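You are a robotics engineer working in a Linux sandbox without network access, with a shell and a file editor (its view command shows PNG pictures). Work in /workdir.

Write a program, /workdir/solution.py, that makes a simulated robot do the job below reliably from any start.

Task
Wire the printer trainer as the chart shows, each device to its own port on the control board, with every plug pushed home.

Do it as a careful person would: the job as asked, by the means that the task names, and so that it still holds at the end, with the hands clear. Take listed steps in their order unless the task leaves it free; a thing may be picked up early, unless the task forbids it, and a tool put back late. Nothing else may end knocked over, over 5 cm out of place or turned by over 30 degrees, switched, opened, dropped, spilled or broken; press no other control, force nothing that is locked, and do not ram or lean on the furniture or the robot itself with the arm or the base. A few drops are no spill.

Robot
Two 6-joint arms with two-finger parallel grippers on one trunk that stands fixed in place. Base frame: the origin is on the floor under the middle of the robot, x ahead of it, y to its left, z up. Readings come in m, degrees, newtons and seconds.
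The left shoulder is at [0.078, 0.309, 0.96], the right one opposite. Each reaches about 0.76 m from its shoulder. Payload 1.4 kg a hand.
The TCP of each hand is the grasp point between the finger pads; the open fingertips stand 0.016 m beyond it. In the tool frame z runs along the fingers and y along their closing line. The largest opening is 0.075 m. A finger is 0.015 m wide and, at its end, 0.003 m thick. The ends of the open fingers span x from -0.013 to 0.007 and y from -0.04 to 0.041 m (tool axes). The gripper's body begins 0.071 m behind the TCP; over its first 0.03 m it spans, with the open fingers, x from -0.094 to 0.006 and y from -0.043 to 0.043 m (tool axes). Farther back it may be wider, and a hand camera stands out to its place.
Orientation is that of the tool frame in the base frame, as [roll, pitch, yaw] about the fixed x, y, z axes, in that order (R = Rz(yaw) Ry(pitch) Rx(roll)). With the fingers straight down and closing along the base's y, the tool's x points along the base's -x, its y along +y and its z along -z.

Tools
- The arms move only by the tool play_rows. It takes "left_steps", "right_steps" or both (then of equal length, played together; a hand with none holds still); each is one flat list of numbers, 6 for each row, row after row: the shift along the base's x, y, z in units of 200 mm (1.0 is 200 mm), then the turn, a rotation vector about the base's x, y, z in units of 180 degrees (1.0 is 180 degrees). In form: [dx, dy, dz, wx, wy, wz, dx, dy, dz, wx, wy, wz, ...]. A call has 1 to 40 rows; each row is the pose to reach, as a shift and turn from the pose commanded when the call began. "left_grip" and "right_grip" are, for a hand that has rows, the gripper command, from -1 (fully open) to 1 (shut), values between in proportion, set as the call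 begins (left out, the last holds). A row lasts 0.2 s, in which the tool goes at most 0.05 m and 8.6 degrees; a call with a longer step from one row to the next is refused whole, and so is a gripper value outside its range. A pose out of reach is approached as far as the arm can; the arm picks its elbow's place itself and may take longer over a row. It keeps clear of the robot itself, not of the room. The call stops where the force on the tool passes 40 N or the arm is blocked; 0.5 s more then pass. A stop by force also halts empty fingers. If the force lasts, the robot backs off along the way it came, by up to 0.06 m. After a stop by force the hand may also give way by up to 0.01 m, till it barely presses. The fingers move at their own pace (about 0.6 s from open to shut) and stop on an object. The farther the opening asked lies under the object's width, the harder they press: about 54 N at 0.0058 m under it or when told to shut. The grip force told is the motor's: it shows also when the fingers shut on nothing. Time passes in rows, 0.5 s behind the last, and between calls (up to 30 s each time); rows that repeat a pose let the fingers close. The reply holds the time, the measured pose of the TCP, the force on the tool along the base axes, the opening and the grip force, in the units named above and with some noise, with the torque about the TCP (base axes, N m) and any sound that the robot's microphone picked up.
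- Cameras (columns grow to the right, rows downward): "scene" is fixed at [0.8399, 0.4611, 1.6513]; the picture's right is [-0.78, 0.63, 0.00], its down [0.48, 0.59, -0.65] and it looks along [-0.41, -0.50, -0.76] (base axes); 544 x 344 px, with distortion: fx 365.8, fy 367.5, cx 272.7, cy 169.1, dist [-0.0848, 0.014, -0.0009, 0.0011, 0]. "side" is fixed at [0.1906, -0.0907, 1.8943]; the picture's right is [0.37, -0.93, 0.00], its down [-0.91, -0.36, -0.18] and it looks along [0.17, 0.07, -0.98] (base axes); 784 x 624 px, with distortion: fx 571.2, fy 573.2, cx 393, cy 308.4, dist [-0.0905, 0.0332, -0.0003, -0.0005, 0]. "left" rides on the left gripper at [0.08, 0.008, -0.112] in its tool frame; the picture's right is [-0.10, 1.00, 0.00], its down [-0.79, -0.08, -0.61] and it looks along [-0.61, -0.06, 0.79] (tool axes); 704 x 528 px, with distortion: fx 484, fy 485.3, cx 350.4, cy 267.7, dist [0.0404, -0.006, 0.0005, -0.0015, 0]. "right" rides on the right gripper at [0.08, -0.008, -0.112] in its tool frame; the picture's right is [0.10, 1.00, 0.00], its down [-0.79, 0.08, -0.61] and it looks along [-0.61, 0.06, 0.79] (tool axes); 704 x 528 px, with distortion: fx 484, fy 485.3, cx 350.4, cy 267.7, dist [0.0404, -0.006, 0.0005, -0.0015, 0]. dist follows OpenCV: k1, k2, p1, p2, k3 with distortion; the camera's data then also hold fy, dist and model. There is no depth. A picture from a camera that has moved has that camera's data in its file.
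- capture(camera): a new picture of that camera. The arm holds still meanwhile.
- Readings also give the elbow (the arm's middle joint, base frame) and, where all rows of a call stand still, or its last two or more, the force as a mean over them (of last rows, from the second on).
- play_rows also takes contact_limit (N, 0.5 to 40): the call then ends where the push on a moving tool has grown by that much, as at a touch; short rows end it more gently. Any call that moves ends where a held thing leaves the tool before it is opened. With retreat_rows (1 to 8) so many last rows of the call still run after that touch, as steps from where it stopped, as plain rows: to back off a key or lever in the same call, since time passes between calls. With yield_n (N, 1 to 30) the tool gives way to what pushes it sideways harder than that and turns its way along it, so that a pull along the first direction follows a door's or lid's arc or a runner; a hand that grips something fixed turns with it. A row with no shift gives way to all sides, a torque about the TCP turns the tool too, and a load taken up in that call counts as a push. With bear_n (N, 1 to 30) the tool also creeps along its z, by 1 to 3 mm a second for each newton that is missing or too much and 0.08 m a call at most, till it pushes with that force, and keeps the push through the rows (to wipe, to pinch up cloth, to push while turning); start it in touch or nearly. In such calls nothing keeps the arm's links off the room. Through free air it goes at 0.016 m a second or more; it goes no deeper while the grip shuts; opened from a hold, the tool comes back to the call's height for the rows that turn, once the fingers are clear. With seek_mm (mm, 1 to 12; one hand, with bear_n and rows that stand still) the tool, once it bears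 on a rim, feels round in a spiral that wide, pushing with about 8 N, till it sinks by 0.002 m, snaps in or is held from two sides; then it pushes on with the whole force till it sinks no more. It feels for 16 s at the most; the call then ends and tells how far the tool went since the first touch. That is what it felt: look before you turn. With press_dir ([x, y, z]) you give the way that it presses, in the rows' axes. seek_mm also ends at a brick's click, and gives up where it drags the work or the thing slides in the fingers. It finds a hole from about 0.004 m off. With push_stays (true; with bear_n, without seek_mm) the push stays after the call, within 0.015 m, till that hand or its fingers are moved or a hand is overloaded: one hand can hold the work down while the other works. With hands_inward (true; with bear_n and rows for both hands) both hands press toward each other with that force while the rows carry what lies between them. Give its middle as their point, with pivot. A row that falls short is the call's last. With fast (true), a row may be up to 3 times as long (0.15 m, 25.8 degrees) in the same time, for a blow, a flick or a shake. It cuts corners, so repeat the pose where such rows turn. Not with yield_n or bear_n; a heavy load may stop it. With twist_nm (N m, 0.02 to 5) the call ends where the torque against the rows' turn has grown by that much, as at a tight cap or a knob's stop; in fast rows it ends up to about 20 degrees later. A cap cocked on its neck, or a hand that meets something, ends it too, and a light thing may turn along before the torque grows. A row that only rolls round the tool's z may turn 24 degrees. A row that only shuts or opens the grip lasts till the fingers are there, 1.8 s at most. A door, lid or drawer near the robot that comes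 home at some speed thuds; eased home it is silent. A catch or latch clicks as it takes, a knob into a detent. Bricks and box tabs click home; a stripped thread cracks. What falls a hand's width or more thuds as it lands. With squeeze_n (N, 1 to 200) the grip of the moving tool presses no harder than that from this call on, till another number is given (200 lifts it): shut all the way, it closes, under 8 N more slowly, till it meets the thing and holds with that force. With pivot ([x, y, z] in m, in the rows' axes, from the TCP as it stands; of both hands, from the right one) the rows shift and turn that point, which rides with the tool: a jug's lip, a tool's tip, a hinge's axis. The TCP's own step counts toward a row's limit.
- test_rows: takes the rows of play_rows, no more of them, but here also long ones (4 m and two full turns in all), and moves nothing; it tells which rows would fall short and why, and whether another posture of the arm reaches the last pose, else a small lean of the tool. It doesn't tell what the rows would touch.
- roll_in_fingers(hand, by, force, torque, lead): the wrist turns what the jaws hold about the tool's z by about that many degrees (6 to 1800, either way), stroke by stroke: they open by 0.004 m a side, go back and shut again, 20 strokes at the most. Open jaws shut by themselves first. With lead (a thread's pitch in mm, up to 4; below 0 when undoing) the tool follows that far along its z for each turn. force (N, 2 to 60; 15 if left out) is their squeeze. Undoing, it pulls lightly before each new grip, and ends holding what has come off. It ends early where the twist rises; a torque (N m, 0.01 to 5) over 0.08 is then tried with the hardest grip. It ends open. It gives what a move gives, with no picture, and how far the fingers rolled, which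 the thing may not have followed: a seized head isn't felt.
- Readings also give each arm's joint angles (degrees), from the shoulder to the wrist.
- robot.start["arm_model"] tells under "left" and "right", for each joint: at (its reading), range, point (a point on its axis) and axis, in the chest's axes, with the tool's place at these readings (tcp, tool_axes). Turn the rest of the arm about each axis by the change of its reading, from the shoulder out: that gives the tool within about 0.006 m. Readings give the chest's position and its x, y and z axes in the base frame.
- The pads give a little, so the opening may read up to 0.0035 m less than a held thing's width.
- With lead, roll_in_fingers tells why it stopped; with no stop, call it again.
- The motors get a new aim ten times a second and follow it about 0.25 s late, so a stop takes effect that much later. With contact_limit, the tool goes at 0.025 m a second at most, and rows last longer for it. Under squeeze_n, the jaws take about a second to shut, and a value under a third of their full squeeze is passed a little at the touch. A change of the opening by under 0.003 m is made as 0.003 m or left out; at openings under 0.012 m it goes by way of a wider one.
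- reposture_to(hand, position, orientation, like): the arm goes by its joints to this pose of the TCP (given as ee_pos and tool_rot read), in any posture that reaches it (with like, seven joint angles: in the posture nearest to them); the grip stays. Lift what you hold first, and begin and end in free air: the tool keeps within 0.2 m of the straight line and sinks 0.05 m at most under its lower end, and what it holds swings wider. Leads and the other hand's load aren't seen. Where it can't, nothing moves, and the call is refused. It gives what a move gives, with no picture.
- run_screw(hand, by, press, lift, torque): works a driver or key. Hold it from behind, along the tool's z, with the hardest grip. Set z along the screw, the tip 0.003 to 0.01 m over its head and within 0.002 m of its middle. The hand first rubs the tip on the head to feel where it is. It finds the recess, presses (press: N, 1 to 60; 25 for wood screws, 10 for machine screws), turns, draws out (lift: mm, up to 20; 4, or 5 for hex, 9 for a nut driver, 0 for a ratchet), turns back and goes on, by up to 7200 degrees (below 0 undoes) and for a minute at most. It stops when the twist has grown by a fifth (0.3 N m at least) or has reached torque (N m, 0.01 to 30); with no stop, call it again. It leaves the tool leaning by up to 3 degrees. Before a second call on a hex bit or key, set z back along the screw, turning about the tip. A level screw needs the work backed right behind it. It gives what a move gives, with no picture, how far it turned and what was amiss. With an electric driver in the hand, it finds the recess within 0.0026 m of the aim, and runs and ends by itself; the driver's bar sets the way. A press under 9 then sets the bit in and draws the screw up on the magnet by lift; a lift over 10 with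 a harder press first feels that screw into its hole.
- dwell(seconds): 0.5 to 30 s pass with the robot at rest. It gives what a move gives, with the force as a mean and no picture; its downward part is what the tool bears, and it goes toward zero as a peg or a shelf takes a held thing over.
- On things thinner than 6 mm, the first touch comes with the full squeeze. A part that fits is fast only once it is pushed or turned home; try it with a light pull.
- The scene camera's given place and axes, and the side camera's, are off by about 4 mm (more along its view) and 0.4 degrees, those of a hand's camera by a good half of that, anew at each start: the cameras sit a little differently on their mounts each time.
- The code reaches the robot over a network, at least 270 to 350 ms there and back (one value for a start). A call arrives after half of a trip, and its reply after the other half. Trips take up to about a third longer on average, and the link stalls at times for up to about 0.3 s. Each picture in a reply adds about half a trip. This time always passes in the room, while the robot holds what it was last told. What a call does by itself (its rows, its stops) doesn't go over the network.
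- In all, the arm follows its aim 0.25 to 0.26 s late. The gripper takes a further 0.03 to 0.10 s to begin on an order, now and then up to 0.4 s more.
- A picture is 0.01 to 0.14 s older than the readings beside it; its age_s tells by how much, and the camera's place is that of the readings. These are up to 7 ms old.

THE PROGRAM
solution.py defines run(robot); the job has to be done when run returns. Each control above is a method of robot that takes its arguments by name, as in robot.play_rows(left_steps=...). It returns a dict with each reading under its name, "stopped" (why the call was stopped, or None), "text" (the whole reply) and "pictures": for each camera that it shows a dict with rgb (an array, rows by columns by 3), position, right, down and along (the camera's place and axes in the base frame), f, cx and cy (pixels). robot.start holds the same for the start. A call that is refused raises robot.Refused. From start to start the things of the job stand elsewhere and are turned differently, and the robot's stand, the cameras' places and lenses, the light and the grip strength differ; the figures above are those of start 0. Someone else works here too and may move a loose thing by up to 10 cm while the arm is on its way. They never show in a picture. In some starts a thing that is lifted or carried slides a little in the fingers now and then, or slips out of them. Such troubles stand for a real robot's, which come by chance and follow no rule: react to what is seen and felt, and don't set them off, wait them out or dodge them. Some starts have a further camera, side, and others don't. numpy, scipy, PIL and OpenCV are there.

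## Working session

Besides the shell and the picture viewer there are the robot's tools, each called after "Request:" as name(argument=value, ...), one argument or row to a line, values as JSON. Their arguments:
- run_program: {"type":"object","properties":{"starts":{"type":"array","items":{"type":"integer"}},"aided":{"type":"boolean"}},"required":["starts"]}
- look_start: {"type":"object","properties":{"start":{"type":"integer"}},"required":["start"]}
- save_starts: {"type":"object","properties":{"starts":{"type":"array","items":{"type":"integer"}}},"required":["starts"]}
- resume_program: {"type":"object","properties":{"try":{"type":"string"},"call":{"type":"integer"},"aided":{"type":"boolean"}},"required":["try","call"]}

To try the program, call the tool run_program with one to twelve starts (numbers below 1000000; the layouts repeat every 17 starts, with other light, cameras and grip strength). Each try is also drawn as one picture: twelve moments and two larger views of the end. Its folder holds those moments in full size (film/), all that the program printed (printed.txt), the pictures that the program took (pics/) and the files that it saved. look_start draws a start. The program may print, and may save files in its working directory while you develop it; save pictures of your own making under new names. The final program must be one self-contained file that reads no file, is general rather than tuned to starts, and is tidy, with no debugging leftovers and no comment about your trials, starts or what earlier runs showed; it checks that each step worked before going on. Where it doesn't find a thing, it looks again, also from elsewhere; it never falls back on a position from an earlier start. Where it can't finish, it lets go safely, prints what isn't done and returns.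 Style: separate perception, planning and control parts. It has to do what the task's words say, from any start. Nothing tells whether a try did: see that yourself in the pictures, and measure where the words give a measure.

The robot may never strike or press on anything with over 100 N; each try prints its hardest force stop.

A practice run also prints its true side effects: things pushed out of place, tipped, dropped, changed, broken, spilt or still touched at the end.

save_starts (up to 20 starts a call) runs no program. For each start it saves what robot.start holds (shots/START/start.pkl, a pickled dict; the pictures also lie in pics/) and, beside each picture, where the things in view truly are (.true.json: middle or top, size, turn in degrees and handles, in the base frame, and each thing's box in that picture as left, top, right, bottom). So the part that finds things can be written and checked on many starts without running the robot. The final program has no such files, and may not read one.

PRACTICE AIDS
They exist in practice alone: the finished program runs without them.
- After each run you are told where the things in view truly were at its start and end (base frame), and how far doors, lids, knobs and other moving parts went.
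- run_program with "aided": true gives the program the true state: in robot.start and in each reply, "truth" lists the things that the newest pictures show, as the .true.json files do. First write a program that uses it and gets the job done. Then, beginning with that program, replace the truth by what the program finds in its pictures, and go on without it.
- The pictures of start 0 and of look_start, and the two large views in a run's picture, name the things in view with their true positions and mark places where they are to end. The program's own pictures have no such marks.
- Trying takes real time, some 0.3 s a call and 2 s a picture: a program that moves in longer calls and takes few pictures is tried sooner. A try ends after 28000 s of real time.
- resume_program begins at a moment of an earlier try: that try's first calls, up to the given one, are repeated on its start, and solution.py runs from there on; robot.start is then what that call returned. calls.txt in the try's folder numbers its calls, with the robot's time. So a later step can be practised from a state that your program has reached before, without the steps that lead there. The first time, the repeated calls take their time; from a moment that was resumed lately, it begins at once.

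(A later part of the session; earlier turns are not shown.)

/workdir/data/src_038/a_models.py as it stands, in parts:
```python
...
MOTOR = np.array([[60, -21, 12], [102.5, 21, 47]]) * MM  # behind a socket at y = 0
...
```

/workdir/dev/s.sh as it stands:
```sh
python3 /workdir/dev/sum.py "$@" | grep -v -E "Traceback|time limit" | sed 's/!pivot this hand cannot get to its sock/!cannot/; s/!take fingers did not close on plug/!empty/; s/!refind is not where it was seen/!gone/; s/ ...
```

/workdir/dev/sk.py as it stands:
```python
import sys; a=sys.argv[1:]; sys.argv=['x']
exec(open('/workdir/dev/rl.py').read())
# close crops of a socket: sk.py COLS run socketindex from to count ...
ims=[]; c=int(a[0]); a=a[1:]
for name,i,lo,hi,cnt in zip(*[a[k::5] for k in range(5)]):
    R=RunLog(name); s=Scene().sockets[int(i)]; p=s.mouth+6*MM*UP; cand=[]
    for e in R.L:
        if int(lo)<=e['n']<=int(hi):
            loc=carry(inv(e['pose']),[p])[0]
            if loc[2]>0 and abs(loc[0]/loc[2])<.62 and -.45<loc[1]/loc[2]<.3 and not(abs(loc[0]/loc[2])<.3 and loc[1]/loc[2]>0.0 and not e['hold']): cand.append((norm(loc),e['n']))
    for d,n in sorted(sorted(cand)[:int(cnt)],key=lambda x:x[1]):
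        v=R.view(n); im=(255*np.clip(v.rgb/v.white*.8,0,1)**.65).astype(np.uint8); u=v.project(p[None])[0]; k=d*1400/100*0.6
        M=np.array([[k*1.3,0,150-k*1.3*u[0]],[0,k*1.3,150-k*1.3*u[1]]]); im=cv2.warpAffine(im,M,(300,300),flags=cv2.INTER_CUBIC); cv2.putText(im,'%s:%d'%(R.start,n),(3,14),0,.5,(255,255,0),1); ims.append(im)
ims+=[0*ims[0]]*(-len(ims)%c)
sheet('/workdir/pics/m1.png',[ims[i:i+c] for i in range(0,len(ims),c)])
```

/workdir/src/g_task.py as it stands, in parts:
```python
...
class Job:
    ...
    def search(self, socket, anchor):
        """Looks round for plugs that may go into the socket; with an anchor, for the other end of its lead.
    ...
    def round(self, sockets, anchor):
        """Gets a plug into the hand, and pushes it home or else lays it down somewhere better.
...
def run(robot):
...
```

View /workdir/pics/m1.png

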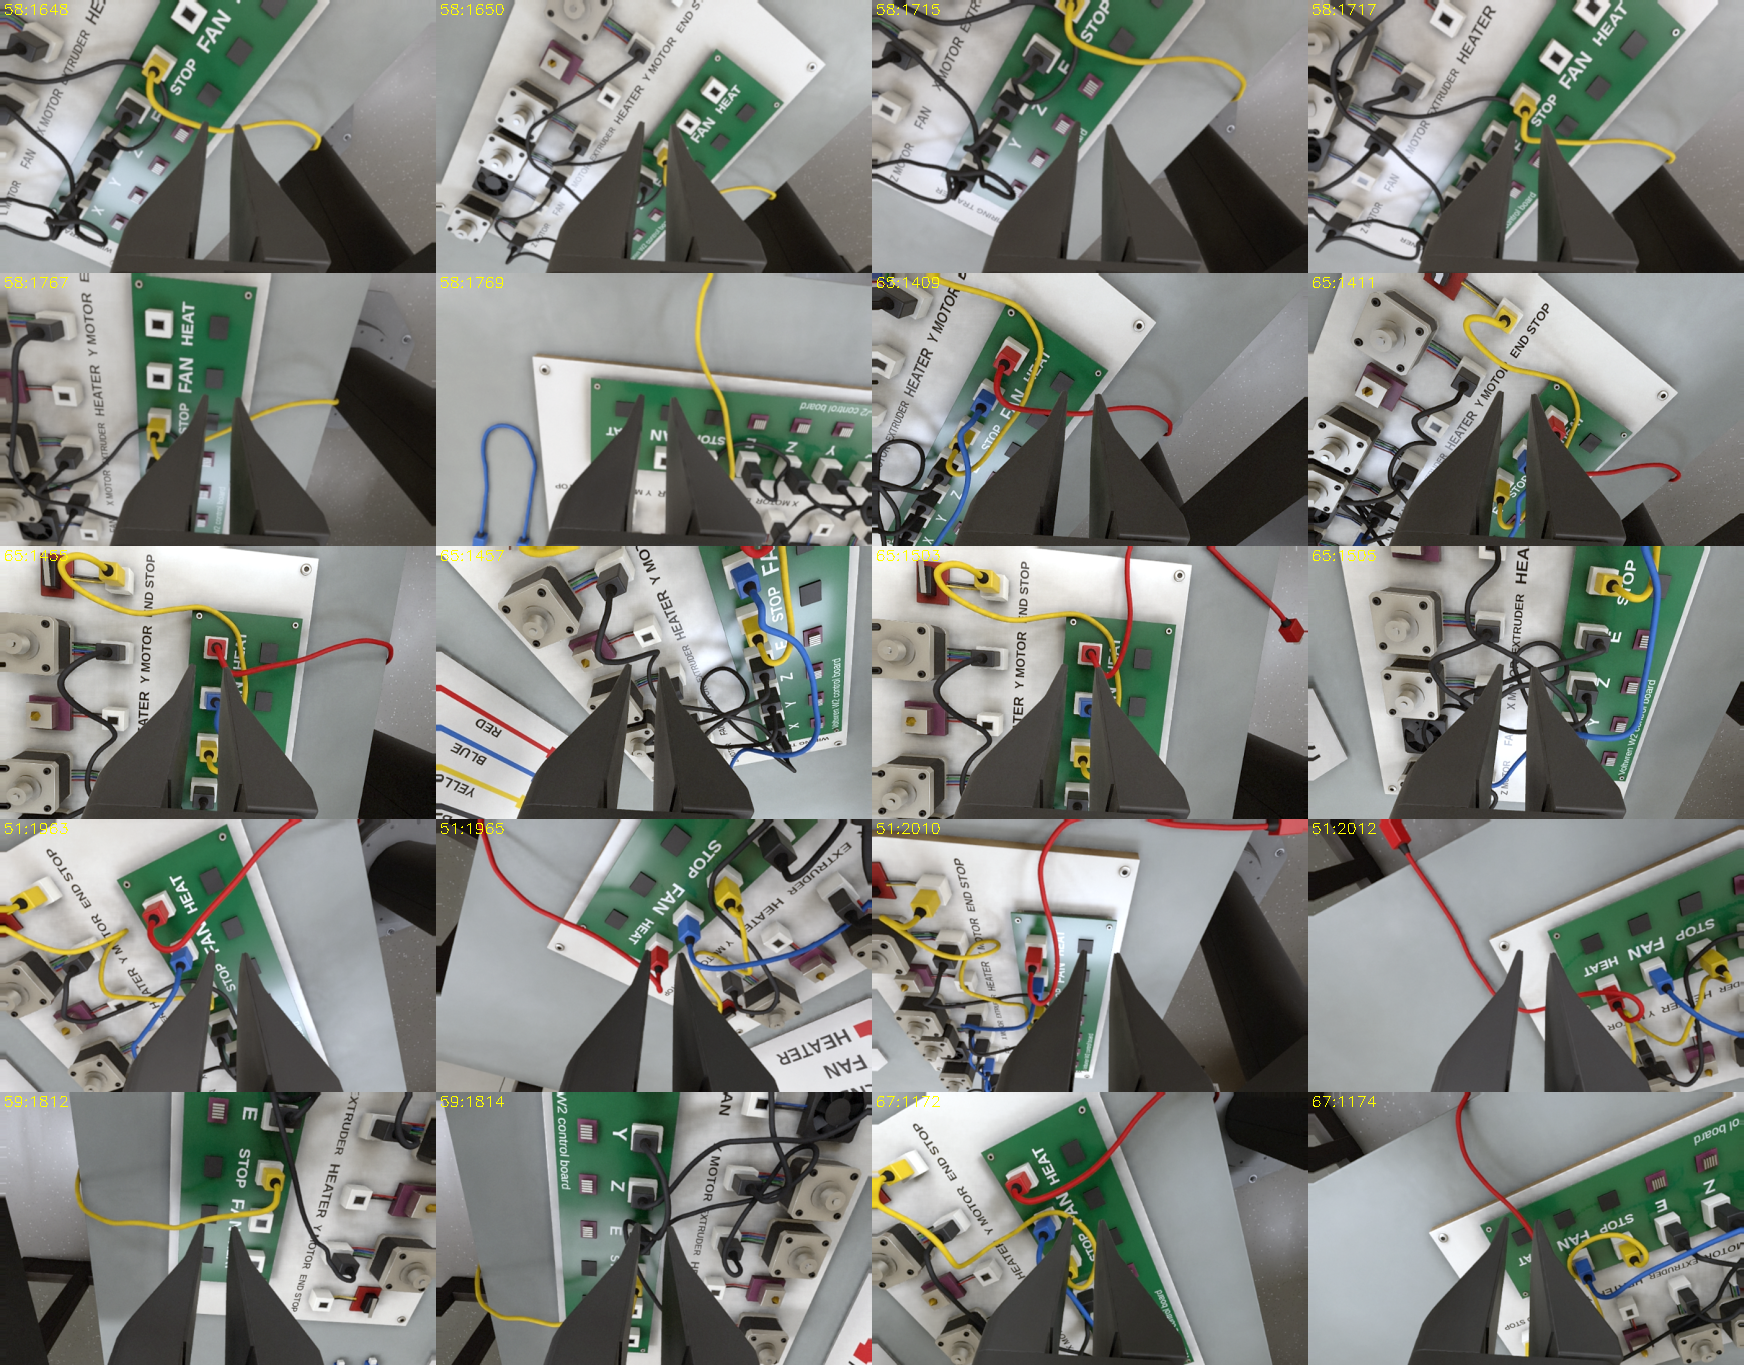

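```bash
cd /workdir && cat dev/st.py | head -30; python3 dev/st.py 038_55 038_58 038_63 | cut -c1-250; grep -h "check_socket ->" runs/038_start55/out.txt | cut -c1-170
```

```text
import sys; a=sys.argv[1:]; sys.argv=['x']
exec(open('/workdir/dev/rl.py').read())
# true offsets of seated plugs over time
for name in a:
    R=RunLog(name); S=Scene().sockets; print('##',name)
    for i,s in enumerate(S):
        o=[]; last=None
        for e in R.L:
            c=[(c-s.mouth-9.5*MM*UP,y,t) for _,c,y,t in R.truth(e['n'])]; c=[x for x in c if norm(x[0])<.012]
            if not c or not e['filled'][i]: continue
            d=tuple(np.round(c[0][0]*1e3).astype(int)); k=(max(abs(d[0]),abs(d[1]))>1 or d[2]>1, d[2]>2)
            if k!=last and (k[0] or last is not None): o.append('%d:%d,%d,%d/%d'%(e['n'],*d,c[0][2]))
            last=k
        if o: print('  ',s.name,' '.join(o[:14]))
## 038_55
   X MOTOR 154:1,1,2/4
## 038_58
   port Z 972:0,2,0/7 987:0,0,0/3 1459:0,1,2/4 2145:1,1,3/6
## 038_63
   Z MOTOR 1558:0,-2,0/8
   port STOP 1143:2,2,1/11
  97  259.5      check_socket -> port X 0.82/0.5 filled [err [-0.1  0.   0.2] yaw 180.0 tilt 1]
 154  369.7      check_socket -> X MOTOR 0.67/1.0 filled [err [-1.  -1.  -1.7] yaw -180.0 tilt 4]
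 217  508.0      check_socket -> port Z 0.83/0.5 filled [err [-0.1  0.   0.2] yaw 1.0 tilt 1]
 273  624.8      check_socket -> Z MOTOR 0.72/0.0 filled [err [-0.   0.   0.3] yaw 179.0 tilt 1]
 337  765.7      check_socket -> port E 0.74/0.5 filled [err [-0.1  0.   0.2] yaw 1.0 tilt 1]
 394  886.4      check_socket -> EXTRUDER 0.63/-0.5 filled [err [-0.   0.   0.3] yaw 179.0 tilt 1]
 459 1020.7      check_socket -> port Y 0.70/0.0 filled [err [-0.1 -1.   0.2] yaw 179.0 tilt 4]
 518 1145.5      check_socket -> Y MOTOR 0.89/-1.0 filled [err [-0.  -0.   0.3] yaw 1.0 tilt 1]
 608 1351.3      check_socket -> port STOP 0.64/0.5 filled [err [-0.1  0.   0.2] yaw 180.0 tilt 1]
 667 1476.0      check_socket -> END STOP 0.58/-0.5 filled [err [-0.   0.   0.3] yaw 180.0 tilt 2]
 732 1622.4      check_socket -> port FAN 0.60/-0.5 filled [no truth]
 793 1749.8      check_socket -> FAN 0.39/1.0 filled [no truth]
1017 2221.0      check_socket -> port HEAT 0.66/0.0 filled [no truth]
1080 2353.1      check_socket -> HEATER 0.15/0.0 0.33/0.5 filled [no truth]
1090 2388.4    check_socket -> X MOTOR 0.36/2.5 0.43/2.5 0.36/1.5 filled [err [-1.  -1.  -1.7] yaw 180.0 tilt 6]
1094 2403.8    check_socket -> Y MOTOR 0.19/-0.5 0.24/-0.5 0.27/-0.5 filled [err [-0.  -0.   0.3] yaw 2.0 tilt 1]
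```

```bash
cd /workdir && cat src/f_control.py; cat dev/t47.py | head -30
```

```text
# ======================================================================================= CONTROL

STIFFNESS = np.array([80, 80, 80, 10, 10, 10.0])  # N m / rad
GEAR_SAG = np.array([0.05, 0.05, 0.03, 0.45, 0.45, 0.45]) * DEG  # per N m; the readings do not show it
FRICTION_LAG = np.array([0.35, 1.55, 0.9, 0.75, 0.95, 0.87]) * DEG
WRIST_LEVER, WRIST_RATE = 0.22, 190.0  # m from the fingertips; N / m there
FULL_OPENING = 75 * MM


class Arm:
    """One arm, moved along joint paths with its friction and softness allowed for."""

    def __init__(self, robot, hand):
        self.robot, self.hand = robot, hand
        self.kinematics = Kinematics(robot.start, hand)
        self.heard = ''
        self.read(robot.start)
        self.command, self.adrift = self.q.copy(), True  # adrift: the robot's own command may differ from it
        self.lag = np.array([-FRICTION_LAG, FRICTION_LAG])
        self.blank = View(robot.start['pictures'][hand])
        self.mount = inv(self.kinematics.forward(self.q)) @ self.blank.pose
        self.blank.mask_hand(self.mount, LOOKING_GAP)
        self.calibration = None
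        self.whites = []
        self.correction = np.zeros(6)

    def read(self, reply):
        turn = Rotation.from_euler('xyz', reply[self.hand + '_tool_rot'], degrees=True).as_matrix()
        joints = self.kinematics.posture(reply[self.hand + '_joint angles'])
        solved = self.kinematics.inverse(pose(reply[self.hand + '_ee_pos'], turn))
        self.q = (joints + solved) / 2 if abs(solved - joints).max() < 0.3 * DEG else joints
        self.gap = reply[self.hand + '_finger_gap']
        self.force = np.array(reply[self.hand + '_ft_force'])
        self.heard += str(reply.get('heard', ''))

    def driven(self):
        return np.clip((self.command - self.q) / (0.6 * FRICTION_LAG), -1, 1)

    def sagged(self):
        """The joints' readings less what the gears give under the hand's push."""
        lead = self.command - self.q
        return self.q - GEAR_SAG * STIFFNESS * (lead - np.clip(lead, *self.lag))

    def tool(self):
        return nudged(self.calibration.tool(self.sagged(), self.driven()), self.correction)

    def posture(self, tool):
        q = self.calibration.posture(nudged(tool, -self.correction), margin=0)
        if np.isnan(q).any():
            raise Setback('a pose is out of reach')
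        return q

    def capture(self):
        reply = self.robot.capture(camera=self.hand)
        self.heard += str(reply.get('heard', ''))
        view = View(reply['pictures'][self.hand])
        self.q = self.kinematics.inverse(view.pose @ inv(self.mount))
        return view

    def look(self, scene, hold=None):
        """Takes a picture, learns from it where the hand truly is, and gives its evidence."""
        view, mount = self.capture(), self.calibration.mount()
        view.mask_hand(mount, self.gap)
        clear = view.clear
        if hold is not None:
            view.clear = clear & ~view.outline([Plug(hold.colour, hold.frame()).solid()], mount, 10)
        view.registered = self.calibration.update(view, self.sagged(), self.driven(), TrainerEdges(scene))
        view.clear, view.tool = clear, view.pose @ inv(self.calibration.mount())
        self.correction = offset(view.tool, self.calibration.tool(self.sagged(), self.driven()))
        white = plate_white(view) if view.registered else None
        if white is not None:
            self.whites.append(white)
        return Evidence(view, np.median(self.whites, 0) if self.whites else np.percentile(view.rgb, 95, (0, 1)), scene)

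    def play(self, commands, opening=None, hold=0, **options):
        """Sends joint commands as rows."""
        low, high = self.kinematics.limits
        rows = [self.command]
        for goal in np.clip(np.reshape(commands, (-1, 6)), low + 0.3 * DEG, high - 0.3 * DEG):
            step = offset(*self.kinematics.forward(np.array([goal, rows[-1]])))
            count = 1 + int(max(norm(step[:3]) / 0.046, norm(step[3:]) / 0.14, abs(goal - rows[-1]).max() / 0.2))
            rows += list(np.linspace(rows[-1], goal, count + 1)[1:])
        rows = np.array(rows[1:] + rows[-1:] * hold)
        if opening is not None:
            options[self.hand + '_grip'] = float(np.clip(1 - 2 * opening / FULL_OPENING, -1, 1))
        for part in np.array_split(rows, (len(rows) - 1) // 40 + 1):
            steps = offset(self.kinematics.forward(part), self.kinematics.forward(self.command))
            options[self.hand + '_steps'] = (steps / np.repeat([0.2, np.pi], 3)).ravel().tolist()
            reply = self.robot.play_rows(**options)
            self.read(reply)
            self.command = part[-1]
            if reply['stopped'] or any('out of reach' in key for key in reply):
                self.command, self.adrift = self.q.copy(), True
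                raise Setback(f'the {self.hand} arm was stopped')

    def with_lag(self, path):
        """Commands that lead each joint by its friction, and the way each joint ends up moving."""
        commands, at, way = [], self.q, np.zeros(6)
        for q in path:
            moves = abs(q - at) > 0.12 * DEG
            way, at = np.where(moves, np.sign(q - at), way), np.where(moves, q, at)
            commands.append(at + np.where(way > 0, self.lag[1], self.lag[0]) * abs(way))
        return np.array(commands), way

    def follow(self, path, hold=2, **options):
        """Moves along joint postures through free air, and notes the lag that each joint showed."""
        start = self.q
        commands, way = self.with_lag(path)
        self.play(commands, hold=hold, **options)
        lag = self.command - self.q
        if hold and abs(lag).max() > 7 * DEG:
            self.command, self.adrift = self.q.copy(), True
            self.restate()
            raise Setback(f'the {self.hand} arm is held back')
        if self.adrift:
            return self.restate()
        for j in np.flatnonzero((hold > 0) & (way != 0) & (abs(self.q - start) > 0.4 * DEG)):
            self.lag[int(way[j] > 0), j] = way[j] * np.clip(way[j] * lag[j], 0.4 * FRICTION_LAG[j], 1.8 * FRICTION_LAG[j])

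    def restate(self):
        """Gives the robot the command as a pose, where rows only ever tell changes."""
        tool = self.kinematics.forward(self.command)
        try:
            self.read(self.robot.reposture_to(
                hand=self.hand, position=tool[:3, 3].tolist(), like=self.kinematics.readings(self.command).tolist(),
                orientation=Rotation.from_matrix(tool[:3, :3]).as_euler('xyz', degrees=True).tolist()))
            self.adrift = False
        except self.robot.Refused:
            pass  # it is tried again after the next move

    def travel(self, relief, goal, height, **options):
        """Moves over everything to a posture or a tool pose; friction alone can stop a move, so it tries twice."""
        self.correction = np.zeros(6)
        goal, room = goal if goal.ndim == 1 else self.posture(goal), Room(self.calibration, relief)
        with suppress(Setback):
            return self.follow(plan_path(room, self.q, goal, height, self.gap), **options)
        self.follow(plan_path(room, self.q, goal, height, self.gap), **options)

    def line(self, goal, step=8 * MM, **options):
        """Moves the tool straight to a pose, by this much a row."""
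        start = self.tool()
        change = offset(goal, start)
        count = 1 + int(max(norm(change[:3]) / step, norm(change[3:]) / (6 * step)))
        self.follow(self.posture(nudged(start, np.outer(np.arange(1, count + 1) / count, change))), **options)

    def rise(self, by, step=8 * MM, **options):
        """Lifts the hand straight up, however it has to tilt for that."""
        count = 1 + int(by / step)
        start = (self.kinematics.forward(self.q) @ pose(PINCH))[:3, 3]
        places = start + np.outer(np.arange(1, count + 1) / count, by * UP)
        self.follow(bent(self.kinematics, np.tile(self.q, (count, 1)), places), **options)

    def relax(self):
        """Takes the lead out of the command, so that no joint creeps on."""
        self.play(self.q + 0.3 * np.clip(self.command - self.q, -FRICTION_LAG, FRICTION_LAG))

    def landing(self, point, place):
        """Turns of the shoulder and the two wrist joints that bring a point of the tool to a place."""
        q = self.q.copy()
        for _ in range(3):
            at = carry(nudged(self.calibration.tool(q, self.driven()), self.correction), [point])[0]
            q[[1, 3, 4]] += np.linalg.solve(self.kinematics.jacobian(q, point)[:3, [1, 3, 4]], place - at)
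        return q - self.q

    def line_up(self, point, place, tolerance):
        """Trims the wrist until a dip of the shoulder alone lands a point of the tool on a place.

        The big joints stick and jump by millimetres; the wrist's short levers make finer steps.
        """
        for _ in range(3):
            change = self.landing(point, place) * [0, 0, 0, 1, 1, 0]
            change *= abs(change) * WRIST_LEVER > tolerance
            if not change.any():
                break
            way, goal = np.sign(change), self.q + change
            lead = np.where(way > 0, self.lag[1], self.lag[0]) * abs(way)
            rest = np.where(way != 0, goal + 0.4 * lead, self.command)
            self.play([np.where(way != 0, goal + lead, rest)] * 4 + [rest])
            for j in np.flatnonzero(way):
                self.lag[int(way[j] > 0), j] += 0.6 * np.clip(goal[j] - self.q[j], -0.3 * DEG, 0.3 * DEG)

    def lower(self, point, place, tolerance, beyond=0.0):
        """Brings a point of the tool exactly down on a place a few millimetres below it, aiming beyond by an angle."""
        self.line_up(point, place, tolerance)
        command = self.command.copy()
        command[1] = self.q[1] + self.lag[1, 1]
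        for _ in range(3):
            dip = self.landing(point, place)[1]
            if dip + beyond / 3 < 0.15 * DEG:
                break
            command[1] += dip + beyond
            self.play(np.linspace(self.command, command, 4)[1:], hold=2)

    def leads(self, q, point, forces):
        """How far the command must lead postures for a point of the tool to push with these forces."""
        forces = np.asarray(forces) @ self.calibration.place()[:3, :3].T
        return (forces[..., None, :] @ self.kinematics.jacobian(q, point)[..., :3, :])[..., 0, :] * (1 / STIFFNESS + GEAR_SAG)

    def shove(self, tools, point, forces):
        """Moves through tool poses while a point of the tool pushes with a force, or one for each."""
        postures, sag = self.posture(tools), self.q - self.sagged()
        self.play(self.with_lag(postures + sag)[0] - sag + self.leads(postures, point, forces), hold=2)

    def sink(self, by):
        """Aims straight down by this much; tells whether something bore the hand well short of that."""
        tools = shifted(np.tile(self.tool(), (6, 1, 1)), np.outer(np.arange(1, 7) / 6, -by * UP))
        self.shove(tools, PINCH, 0 * UP)
        return self.tool()[2, 3] - tools[-1, 2, 3] > 6 * MM

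    def unload(self):
        """Stops pushing."""
        with suppress(Setback):
            self.play(self.q)

    def jaws(self, opening, squeeze=200, hold=3):
        self.play([], opening=opening, hold=hold, squeeze_n=squeeze)

    def press(self, q, point, forces):
        """Makes a point of the tool push with one force after the other, from where it was at posture q.

        The shoulder keeps the point down where the other joints, in giving way, would lift it.
        """
        leads, climbs = self.leads(q, point, forces), self.kinematics.jacobian(q, point)[2]
        rises = (leads - np.clip(leads, *self.lag) * [1, 0, 1, 1, 1, 1]) @ climbs
        leads[:, 1] += self.lag[1, 1] - np.maximum(rises + 3.5 * MM, 0) / climbs[1]
        self.play(q + leads, hold=1)

    def hears(self, sound):
        """Whether the sound has been heard since it was last asked for."""
        heard, self.heard = sound in self.heard, self.heard.replace(sound, '')
        return heard
exec(open('/workdir/dev/t32.py').read().split("if __name__==")[0]+open('/workdir/dev/t32.py').read().split('\n',1)[1].split("if __name__==")[0]) if 0 else None
exec(open('/workdir/dev/rl.py').read().split("if __name__")[0])
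def rooms(n):
    st=pickle.load(open('/workdir/shots/%d/start.pkl'%n,'rb')); out={}
    for h in ('right','left'):
        k=Kinematics(st,h); q=k.posture(st[h+'_joint angles']); mount=inv(k.forward(q))@View(st['pictures'][h]).pose
        c=Calibration(k,pose([*CENTRES[n],.74]),mount); out[h]=c
    return out
print('      '+' '.join('%-9s'%s.name[:9] for s in Scene().sockets))
for n in range(17):
    C=rooms(n); o=[]
    for i in range(14):
        sc=Scene(); sc.chart=chart_frame(np.array([.19,0,0]))
        for s in sc.sockets: s.filled=s is not sc.sockets[i]
        rel=sc.relief(); t=''
        for h,c in C.items():
            room=Room(c,rel)
            for side in (False,True):
                ok=[np.isfinite(plan_seat(room,pinched(sc.sockets[i].colour,a,side),[sc.sockets[i]],0*UP)[0]) for a in SEATING_ANGLES]
                t+='%x'%sum(k<<j for j,k in enumerate(ok)) if any(ok) else '.'
            t+=' '
        o.append('%-9s'%t)
    print('%2d    '%n+' '.join(o))
```

```bash
cd /workdir && python3 dev/sk.py 8 038_55 1 150 1095 8 038_58 4 1400 2334 8 038_63 8 1100 2274 8 && grep -B12 -A2 "SEATED X MOTOR" runs/038_start55/out.txt | cut -c1-150
```

```text
 138  341.6        inspect -> hold [-5.5 -0.3 23.9] 18.7 G q42.19 tip [-88.1 216.7   0.6] gap 15.7 [err [0.9 1.4 0.6] yaw 180.0 tilt 19]
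 138  341.6      gauge -> hold [-5.5 -0.3 23.9] 18.7 G
 142  348.0      look -> right [22. 50. 75.] [91. -1. -8.]  share 0.72 step 0.5
 142  348.0      inspect -> hold [-5.  -0.2 23.8] 20.7 G q37.05 tip [28.2 49.9 35.3] gap 15.7 [err [ 0.7  0.8 -0.9] yaw -179.0 tilt 20]
 146  356.1        lower -> off [-1.3  1.6 -1.5] F [-0.6 -0.8  1.2]
 147  358.5        press -> 1 tip [16.8 59.2 24.9]
 148  360.9        shove -> 5.2 off [0.1 1.1 3.4] [ 90. -20.   0.] F [-6.3 -1.5  6.9]
 148  360.9      enter -> X MOTOR True [-0.1  2.2 -4. ]  slid 3 [1.2 0.1]
 149  363.4        press -> 12 tip [22.  55.8 23.7]
 150  365.1          HEARD snap
 150  365.1        press -> 16 tip [23.8 57.8 22.3]
 150  365.1      push_home -> SNAP 
 151  366.3    insert -> SEATED X MOTOR
 154  369.7      look -> right [22. 43. 90.] [ 90. -21.   0.]  share 0.76 step 0.8
 154  369.7      check_socket -> X MOTOR 0.67/1.0 filled [err [-1.  -1.  -1.7] yaw -180.0 tilt 4]
```

View /workdir/pics/m1.png

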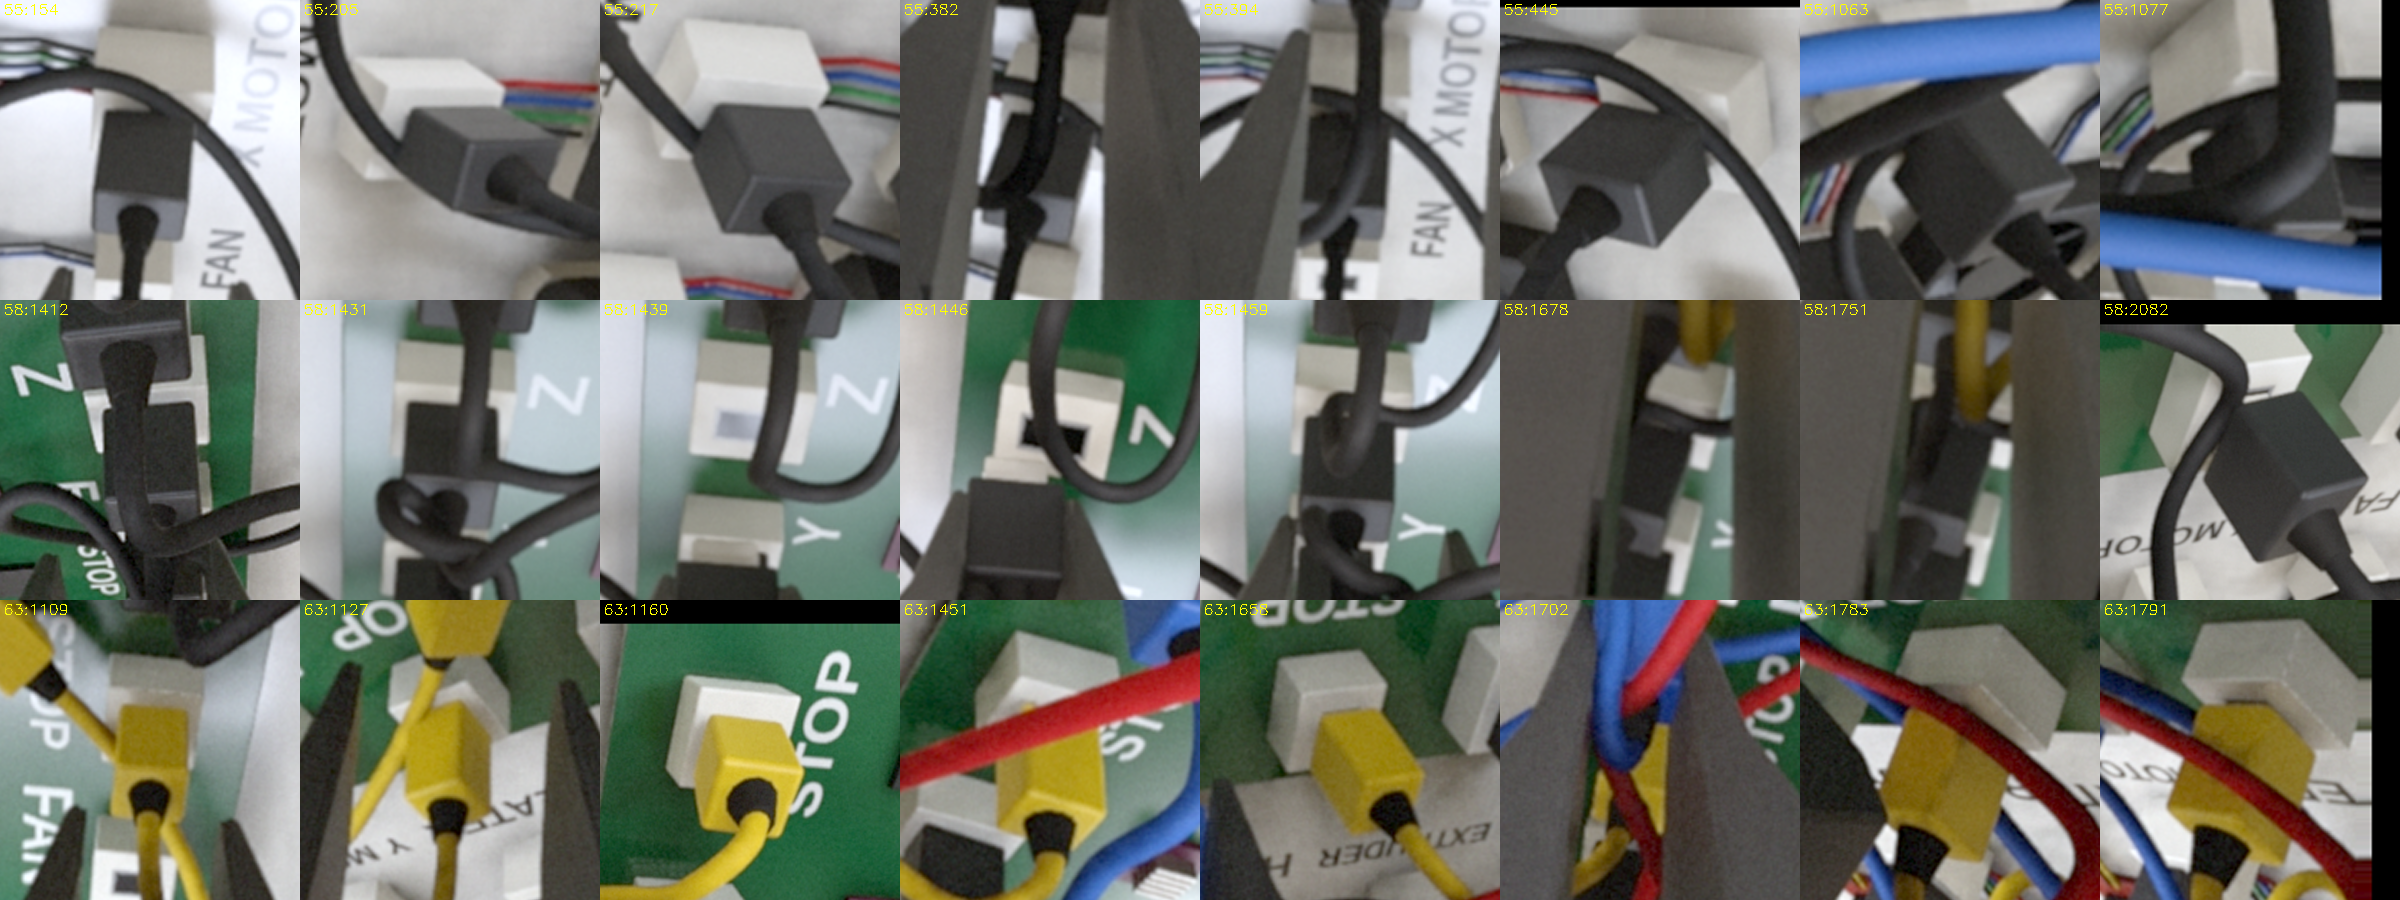

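```bash
cd /workdir && cat > dev/t50.py <<'E'
import re,glob,numpy as np,sys
rows=[]
for f in sorted(glob.glob('runs/03[468]_start*/out.txt')):
    nm=f.split('/')[1].replace('_start','_'); st=0; hold=''
    for l in open(f):
        m=re.match(r' *(\d+) +([\d.]+) +(.*)',l)
        if m: n,s=int(m[1]),m[3]
        else: s=l.strip()
        if s.startswith('inspect ->') or s.startswith('gauge ->'): hold=s
        if s.startswith('round ='):
            if st==1 and 'anchor None' not in s: st=2; col=s; found=None
            else: st=0
        if s.startswith('choose_move') and st==0: unp='UNPLUG' in s
        if s.startswith('lay_out ->'):
            st=1; v=[float(x) for x in re.findall(r'-?\d+',s.replace('.',' '))]; lo=(n,v,'side' in hold,'AWAY' in s,unp,float(re.search(r'\] (-?[\d.]+)',hold)[1]))
        if st==2 and s.startswith('choose_move'):
            st=0; n0,v,side,away,u,th=lo
            if 'UNPLUG' in s: r=None; c=np.nan
            else:
                w=[float(x) for x in re.findall(r'-?\d+\.?\d*',s)]; r=w[:3]; c=w[3]
            rows.append((nm,n0,v[:2],v[3],v[6],side,away,u,th,r,c,re.findall(r"'(.*?)'",col)[0]))
            unp='UNPLUG' in s
import pickle; pickle.dump(rows,open('data/lo.pkl','wb'))
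from collections import defaultdict
G=defaultdict(list)
for r in rows:
    h=int(round(r[3]/90))%4*90
    G[(r[5],h,r[4],r[6])].append(r)
for k in sorted(G):
    print('side',k[0],'heading',k[1],'bend',k[2],'away',k[3],'n',len(G[k]))
    print('   ',' '.join(('%d,%d'%(r[9][0]-r[2][0],r[9][1]-r[2][1]) if r[9] else 'X'+('b' if r[11] in('X MOTOR','Y MOTOR','Z MOTOR','EXTRUDER') else 'c'))+('u' if r[7] else '') for r in G[k]))
E
python3 dev/t50.py
```

```text
side False heading 90 bend -1.0 away True n 13
    -12,5 -1,28 Xc 23,6 27,68 Xb 25,8 30,9 Xb Xb 27,1 -38,-12 Xc
side False heading 90 bend 0.0 away False n 52
    -13,12 37,-60u 21,-80u 91,84u -13,0u 20,-86u Xc -20,78u 19,-45u Xbu -11,5u -31,-38u 40,41 20,-77u 26,18 103,-42u 42,-142u Xc Xcu -34,-46u 21,-89u Xbu 11,-53u Xbu Xbu Xbu Xbu 27,-9u 50,-14u 27,38 25,29 Xbu Xbu Xbu Xbu Xbu 7,-27u 25,-89u Xcu Xcu Xbu Xbu 30,140u 28,56 97,114u 4,19u 15,-10u Xcu Xc Xcu Xcu 8,35
side False heading 90 bend 1.0 away False n 65
    6,23 Xb 25,26 -13,9 8,48 3,42 20,-21 3,20 25,24 Xb -2,-34 Xb 38,34 -4,8 -24,-17 Xc -9,-4 Xc -8,31 5,25 9,25 -15,8 11,24 26,28 7,12 -15,8 9,22 -16,11 -5,23 -4,30 26,6 -5,25 12,22 -38,-9 109,44 15,29 Xb 3,11 103,-88 9,28 -11,14 -14,4 Xc 4,-61 -6,34 -2,61 1,16 6,20 -9,28 24,50 27,41 -22,-8 25,-12 Xb 82,3 -14,-3 4,20 -5,9 -16,5 15,49 -17,-61 7,18 -13,5 -38,-38 14,-29
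side False heading 270 bend -1.0 away False n 40
    -4,19 -15,-9 -6,-14 -3,3 -15,-6 21,-50 Xb -6,3 21,-108 -3,-18 -8,16 -20,-9 -10,-3 22,38 -7,-35 7,-25 -13,-8 1,-7 -11,-2 -1,-9 -9,-4 -22,-20 -10,-9 -6,-16 -25,7 Xb Xb -9,-10 Xb Xb 23,-34 -11,-12 Xc -4,-37 88,-45 15,-33 21,-38 -4,-15 4,-12 -3,-4
side False heading 270 bend 0.0 away False n 6
    75,32u 20,22u 33,24u 14,105u 36,40u 36,29u
side False heading 270 bend 1.0 away True n 2
    28,-38 -2,2
side True heading 0 bend 0.0 away False n 17
    34,30 28,18 18,-36 -11,54 Xb Xc 29,-30 Xc 33,3 16,29 Xb 31,17u Xb Xb Xbu -15,6 Xc
```

```bash
cd /workdir && cat > dev/cat.py <<'E'
import subprocess,re,sys
from collections import defaultdict
C=defaultdict(lambda:[0,0]); 
for name in sys.argv[1:]:
    L=[l for l in subprocess.run(['sh','dev/s.sh',name],capture_output=True,text=True).stdout.split('\n') if re.match(r'\d+ ',l)]
    ns=[int(l.split()[0]) for l in L]
    for l,a,b in zip(L,ns,ns[1:]):
        if b<a: continue
        if 'UNPLUG' in l: k='unplug'
        elif ' =' in l: k='seated'
        elif re.search(r'g\d+ (P )?!cannot|g\d+ P !cannot',l): k='cannot after gauge'
        elif 'CABLE' in l: k='cable'
        elif 'RAKE' in l: k='rake'
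        elif re.search(r't-\d+s? (STOP )?lay',l): k='negative '+l.split('[')[0][-1]
        elif re.search(r't-?\d+s? P !cannot',l): k='cannot at once '+('>108' if int(re.search(r' t(-?\d+)',l)[1])>107 else '')
        elif '!' in l: k=re.search(r'!(\w+ ?\w* ?\w* ?\w* ?\w*)',l)[1][:28]
        elif 'STOP lay' in l: k='STOP'
        else: k='other lay'
        C[k][0]+=1; C[k][1]+=b-a
for k,(n,c) in sorted(C.items(),key=lambda x:-x[1][1]): print('%-30s %3d %5d %4.0f'%(k,n,c,c/n))
E
python3 dev/cat.py 038_51 038_52 038_55 038_58 038_59 038_62 038_63 038_65 038_67 036
```

```text
seated                         237 16344   69
unplug                          52  2396   46
cannot after gauge              17  1063   63
other lay                       16  1011   63
cable                           38   768   20
negative L                      21   598   28
negative R                      20   574   29
sit lay                         13   546   42
overtipped lay                   7   452   65
cannot lay                       8   405   51
shove a pose is out              9   396   44
cannot at once                  14   394   28
STOP                             8   381   48
rake                            28   333   12
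pivot there is no wall           9   287   32
gauge could not be gauged        5   277   55
insert does not go in            1   271  271
gauge is too deep in             3   270   90
turned                          11   167   15
cannot at once >108              5   146   29
empty                            6   126   21
sweep left arm is held           1   113  113
inspect has slipped out lay      2    97   48
gauge there is no bare           2    85   42
pivot a pose is out              1    62   62
pivot right arm is held          2    60   30
gone                             5    59   12
insert a pose is out             1    52   52
travel a pose is out             1    34   34
search a plug has come           1    26   26
```

```bash
cd /workdir && sed -n '/^class Calibration/,/^class Ev/p' src/b_views.py | head -75; sed -n '/^class Hold/,/^class Relief/p' src/a_models.py; sed -n '/^class Relief/,$p' src/a_models.py | head -90
```

```text
class Calibration:
    """Where an arm truly is, learnt from its camera's pictures of the trainer (a Kalman filter).

    The state holds each joint's offset, sag and play, the camera's mount and the trainer's place.
    """

    def __init__(self, kinematics, trainer, mount):
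        self.kinematics, self.trainer, self.nominal_mount = kinematics, trainer, mount
        self.state = np.r_[np.zeros(6), 0, 0.05, -0.1, 0.55, 0.4, 0, 0.2, 0.07, 0.02, 0.1, 0.1, 0.1, np.zeros(10)] * DEG
        self.spread = np.diag(np.r_[np.array([1.5, 1.5, 1.5, 2.5, 3, 3, 0.01, 0.1, 0.15, 0.4, 0.4, 0.1] + [0.1] * 6) * DEG,
                                    [2 * MM] * 3, [0.25 * DEG] * 3, 12 * MM, 12 * MM, 4 * MM, 2 * DEG] ** 2)
        self.pictures = 0

    def errors(self, q, driven, state):
        return state[..., :6] + state[..., 6:12] * self.kinematics.weight_torque(q) - state[..., 12:18] * driven

    def place(self, state=None):
        """The trainer's pose in the base frame."""
        state = self.state if state is None else state
        return nudged(self.trainer, np.insert(state[..., 24:], [3, 3], 0, -1))

    def mount(self, state=None):
        state = self.state if state is None else state
        return self.nominal_mount @ nudged(np.eye(4), state[..., 18:24])

    def tool(self, q, driven=0, state=None):
        """True tool poses for joint readings; driven tells which way each motor presses (-1 to 1)."""
        state = self.state if state is None else state
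        return inv(self.place(state)) @ self.kinematics.forward(q + self.errors(q, driven, state))

    def posture(self, tool, driven=0, margin=4 * DEG):
        """Joint readings that give these true tool poses; NaN where they are out of reach."""
        q = self.kinematics.inverse(self.place() @ tool)
        q = q - self.errors(np.nan_to_num(q), driven, self.state)
        low, high = self.kinematics.limits
        within = ((q > low + margin) & (q < high - margin)).all(-1) & (q[..., 2] > LEAST_ELBOW + margin / 2 - 2 * DEG)
        return np.where(within[..., None], q, np.nan)

    def update(self, view, q, driven, edges):
        """Sets the view's pose, from the trainer's edges as far as they show, and learns from it."""
        def predict(state):
            states = state + np.eye(29, 28, -1) * 1e-6
            cameras = self.tool(q, driven, states) @ self.mount(states)
            return cameras[0], offset(cameras[1:], cameras[0]).T / 1e-6

        expected, slope = predict(self.state)
        noise = slope[:, :6] @ slope[:, :6].T * (0.07 * DEG) ** 2
        spread = slope @ self.spread @ slope.T + noise
        view.pose = expected
        wide = spread + np.diag(np.repeat([3.5 * MM, 0.5 * DEG], 3) ** 2)  # with what a load may add
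        if self.pictures < 3:
            camera, information, share = edges.fit(view, edges.search(view, expected), expected, spread, (8, 6, 4, 3, 2, 2))
        else:
            camera, information, share = edges.fit(view, expected, expected, spread, (7, 4, 3, 2, 2))
            if 0 < share < 0.65:
                other = edges.fit(view, edges.scatter(view, expected, wide), expected, wide, (5, 3, 2, 2))
                if other[2] > share + 0.08:
                    camera, information, share = other
        step = offset(camera, expected)
        view.share, view.step = share, step
        if share < (0.5 if self.pictures < 4 else 0.35) or step @ inv(wide) @ step > 40:
            return False
        view.pose = camera
        noise = noise + (wide - spread) * (step @ inv(spread) @ step > 60)
        before, predicted = self.state, expected
        for _ in range(3):
            total = slope @ self.spread @ slope.T + noise + inv(information + np.eye(6))
            gain = self.spread @ slope.T @ inv(total)
            self.state = before + gain @ (offset(camera, predicted) + slope @ (self.state - before))
            predicted, slope = predict(self.state)
        self.spread = self.spread - gain @ total @ gain.T
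        self.pictures += 1
        return True
class Hold:
    """A plug in the fingers: the middle of its body in the tool frame, and its angle from the fingers.

    The angle is positive with the nose toward the camera's side.
    """
    colour: str
    middle: np.ndarray
    angle: float
    sideways: bool = False  # held by its wide faces
    gauged: bool = False  # its distance from the camera is known well
    bend: float = 0.0  # the side of the tool's y on which its lead bends back, where that matters

    def middles(self, steps):
        return SWIVEL + about(1, steps[..., 3]) @ (self.middle - SWIVEL) + steps[..., :3]

    def frame(self, steps=np.zeros(4)):
        """The plug's pose in the tool frame, after it has slid by steps[:3] and swivelled by steps[3]."""
        turn = about(1, self.angle + steps[..., 3]) @ about(2, self.sideways * np.pi / 2)
        return pose(self.middles(steps), turn) @ pose([0, 0, BODY_LENGTH / 2])

    def moved(self, step):
        return replace(self, middle=self.middles(step), angle=self.angle + step[3], gauged=False)

    def turned(self, angle):
        return self.moved(np.array([0, 0, 0, angle - self.angle]))

    def tip(self):
        return carry(self.frame(), [[0, 0, NOSE_LENGTH]])[0]

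    def lip(self, angle):
        """The middle of the nose's last edge on the camera's side, with the plug swivelled to these angles."""
        corner = np.array([nose_box(self.colour)[1, int(self.sideways)], 0, BODY_LENGTH / 2 + NOSE_LENGTH])
        return self.middles(np.multiply.outer(angle - self.angle, [0, 0, 0, 1])) + about(1, angle) @ corner

    def width(self):
        return PLUG_THICKNESS if self.sideways else plug_width(self.colour)


class Scene:
    """What is known of the table."""

    def __init__(self):
        self.connections = make_connections()
        self.sockets = [socket for pair in self.connections for socket in pair]
        self.chart = None
        self.loose = []

    def solids(self):
        """What stands on the trainer: (corners, the colour of lead that it could be taken for)."""
        solids = [(corners(*box), colour) for box, colour in fixtures(self.sockets)]
        for socket in self.sockets:
            if socket.filled:
                solids += [(carry(seated(socket), corners(*body_box(socket.colour))), socket.colour),
                           (carry(seated(socket), corners(*BOOT_BOX)), 'black')]
        return solids

    def relief(self, plugs=()):
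        chart = [corners(*BEHIND_TRAINER)] if self.chart is None else chart_slices(self.chart)
        stubs = [carry(seated(socket), corners(*STUB_BOX)) for socket in self.sockets if socket.filled]
        return Relief([solid for solid, _ in self.solids()] + chart + stubs + [plug.solid() for plug in plugs])


class Relief:
class Relief:
    """Heights over the table, as a map."""
    STEP, LOW, SHAPE = 2 * MM, np.array([-0.5, -0.8]), (500, 800)

    def __init__(self, solids):
        self.map = np.zeros(self.SHAPE, np.float32)
        for solid in sorted(solids, key=lambda points: points[:, 2].max()):
            cells = np.round((solid[:, :2] - self.LOW) / self.STEP).astype(np.int32)
            cv2.fillConvexPoly(self.map, cv2.convexHull(np.ascontiguousarray(cells[:, ::-1])), float(solid[:, 2].max()))
        self.widened = {0: self.map}

    def clearance(self, points, margin=0):
        """How far points are above whatever lies within the margin around them."""
        cells = round(margin / self.STEP)
        if cells not in self.widened:
            self.widened[cells] = cv2.dilate(self.map, cv2.getStructuringElement(cv2.MORPH_ELLIPSE, (2 * cells + 1,) * 2))
        index = np.clip((points[..., :2] - self.LOW) / self.STEP + 0.5, 0, np.array(self.SHAPE) - 1).astype(int)
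        return points[..., 2] - self.widened[cells][index[..., 0], index[..., 1]]


# ---------------------------------------------------------------------------------------- robot

JOINTS = [0, 1, 3, 4, 5, 6]
LEAST_ELBOW = 32 * DEG  # any straighter, and the joints' friction reads as a force that stops the arm
FINGERS_DOWN = np.diag([-1.0, 1.0, -1.0])
# Sections of a finger: tool z, its thickness there, and the tool x of its sloping edge.
FINGER = np.array([[16, 3, -9], [0, 5.5, -22], [-14, 9, -35], [-48, 23, -70], [-71, 25, -94]]) * MM
FINGER_EDGE = 6 * MM
PAD_GIVE = 1.1 * MM  # of both pads together, at full squeeze
PINCH = np.array([-2, 0, 9]) * MM  # middle of the finger pads' ends
SWIVEL = np.array([-8, 0, 7]) * MM  # a lightly held plug turns about this point


def hand_turn(heading, lean, roll=0.0):
    """Tool axes with the camera looking toward the heading; a positive lean raises the camera's side."""
    return about(2, heading) @ about(0, roll) @ FINGERS_DOWN @ about(1, lean)


def finger_sections(gap, side):
    """Corners (sections, 4, 3) of one finger in the tool frame."""
    return np.array([[[x, side * (gap / 2 + y), z] for x in (FINGER_EDGE, back) for y in (0, thick)]
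                     for z, thick, back in FINGER])


class Kinematics:
    """Closed-form kinematics of one arm in the base frame, for arrays of postures (..., 6)."""

    def __init__(self, start, hand):
        model = start['arm_model'][hand]
        points, axes = np.array(model['point'])[JOINTS], np.array(model['axis'])[JOINTS]
        tool_axes = np.array(model['tool_axes'])
        across = unit(np.cross(points[3] - points[2], points[1] - points[2]))
        # The two arms count some joints the opposite way; postures here count alike for both.
        self.signs = np.sign((axes * [UP, across, across, across, np.cross(across, tool_axes[2]),
                                      tool_axes[2]]).sum(1))
        at = self.posture(model['at'])
        self.limits = np.sort([self.posture(ends) for ends in np.array(model['range']).T], 0)
        chest = pose(start['chest position'], squared_up(np.array(start['chest axes']).T))
        self.base = chest @ pose(points[0])
        wrist = points[4] + axes[4] * ((points[5] - points[4]) @ axes[4])
        flat = (np.array([*points[1:4], wrist]) - points[0]) @ about(2, at[0])
        flat = flat[:, 0] + 1j * flat[:, 2]
        self.shoulder = flat[0]
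        self.links = np.diff(flat) * np.exp(1j * np.cumsum(at[1:4]))
        self.tool = tool_axes @ (model['tcp'] - wrist)

    def posture(self, readings):
        middle = np.array([0, 0, 0, 0, np.pi / 2, 0])
        return middle + self.signs * (np.radians(readings)[JOINTS] - middle)

    def readings(self, q):
        middle = np.array([0, 0, 0, 0, np.pi / 2, 0])
        return np.insert(np.degrees(middle + self.signs * (q - middle)), 2, 0)

    def skeleton(self, q):
        """Shoulder, elbow, end of the forearm and wrist: (..., 4, 3)."""
        steps = self.links * np.exp(-1j * np.cumsum(q[..., 1:4], -1))
        flat = self.shoulder + np.concatenate([0 * steps[..., :1], np.cumsum(steps, -1)], -1)
        points = np.stack([flat.real * np.cos(q[..., :1]), flat.real * np.sin(q[..., :1]), flat.imag], -1)
        return points @ self.base[:3, :3].T + self.base[:3, 3]

    def forward(self, q):
        turn = (self.base[:3, :3] @ about(2, q[..., 0]) @ about(1, q[..., 1:4].sum(-1) - np.pi)
                @ about(0, np.pi / 2 - q[..., 4]) @ about(2, -q[..., 5]) @ FINGERS_DOWN)
        return pose(self.skeleton(q)[..., 3, :] + turn @ self.tool, turn)

    def inverse(self, tool):
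        """Postures for tool poses; NaN where the arm is too short.  Joint limits are not looked at."""
        tool = inv(self.base) @ tool
        wrist = tool[..., :3, 3] - tool[..., :3, :3] @ self.tool
```

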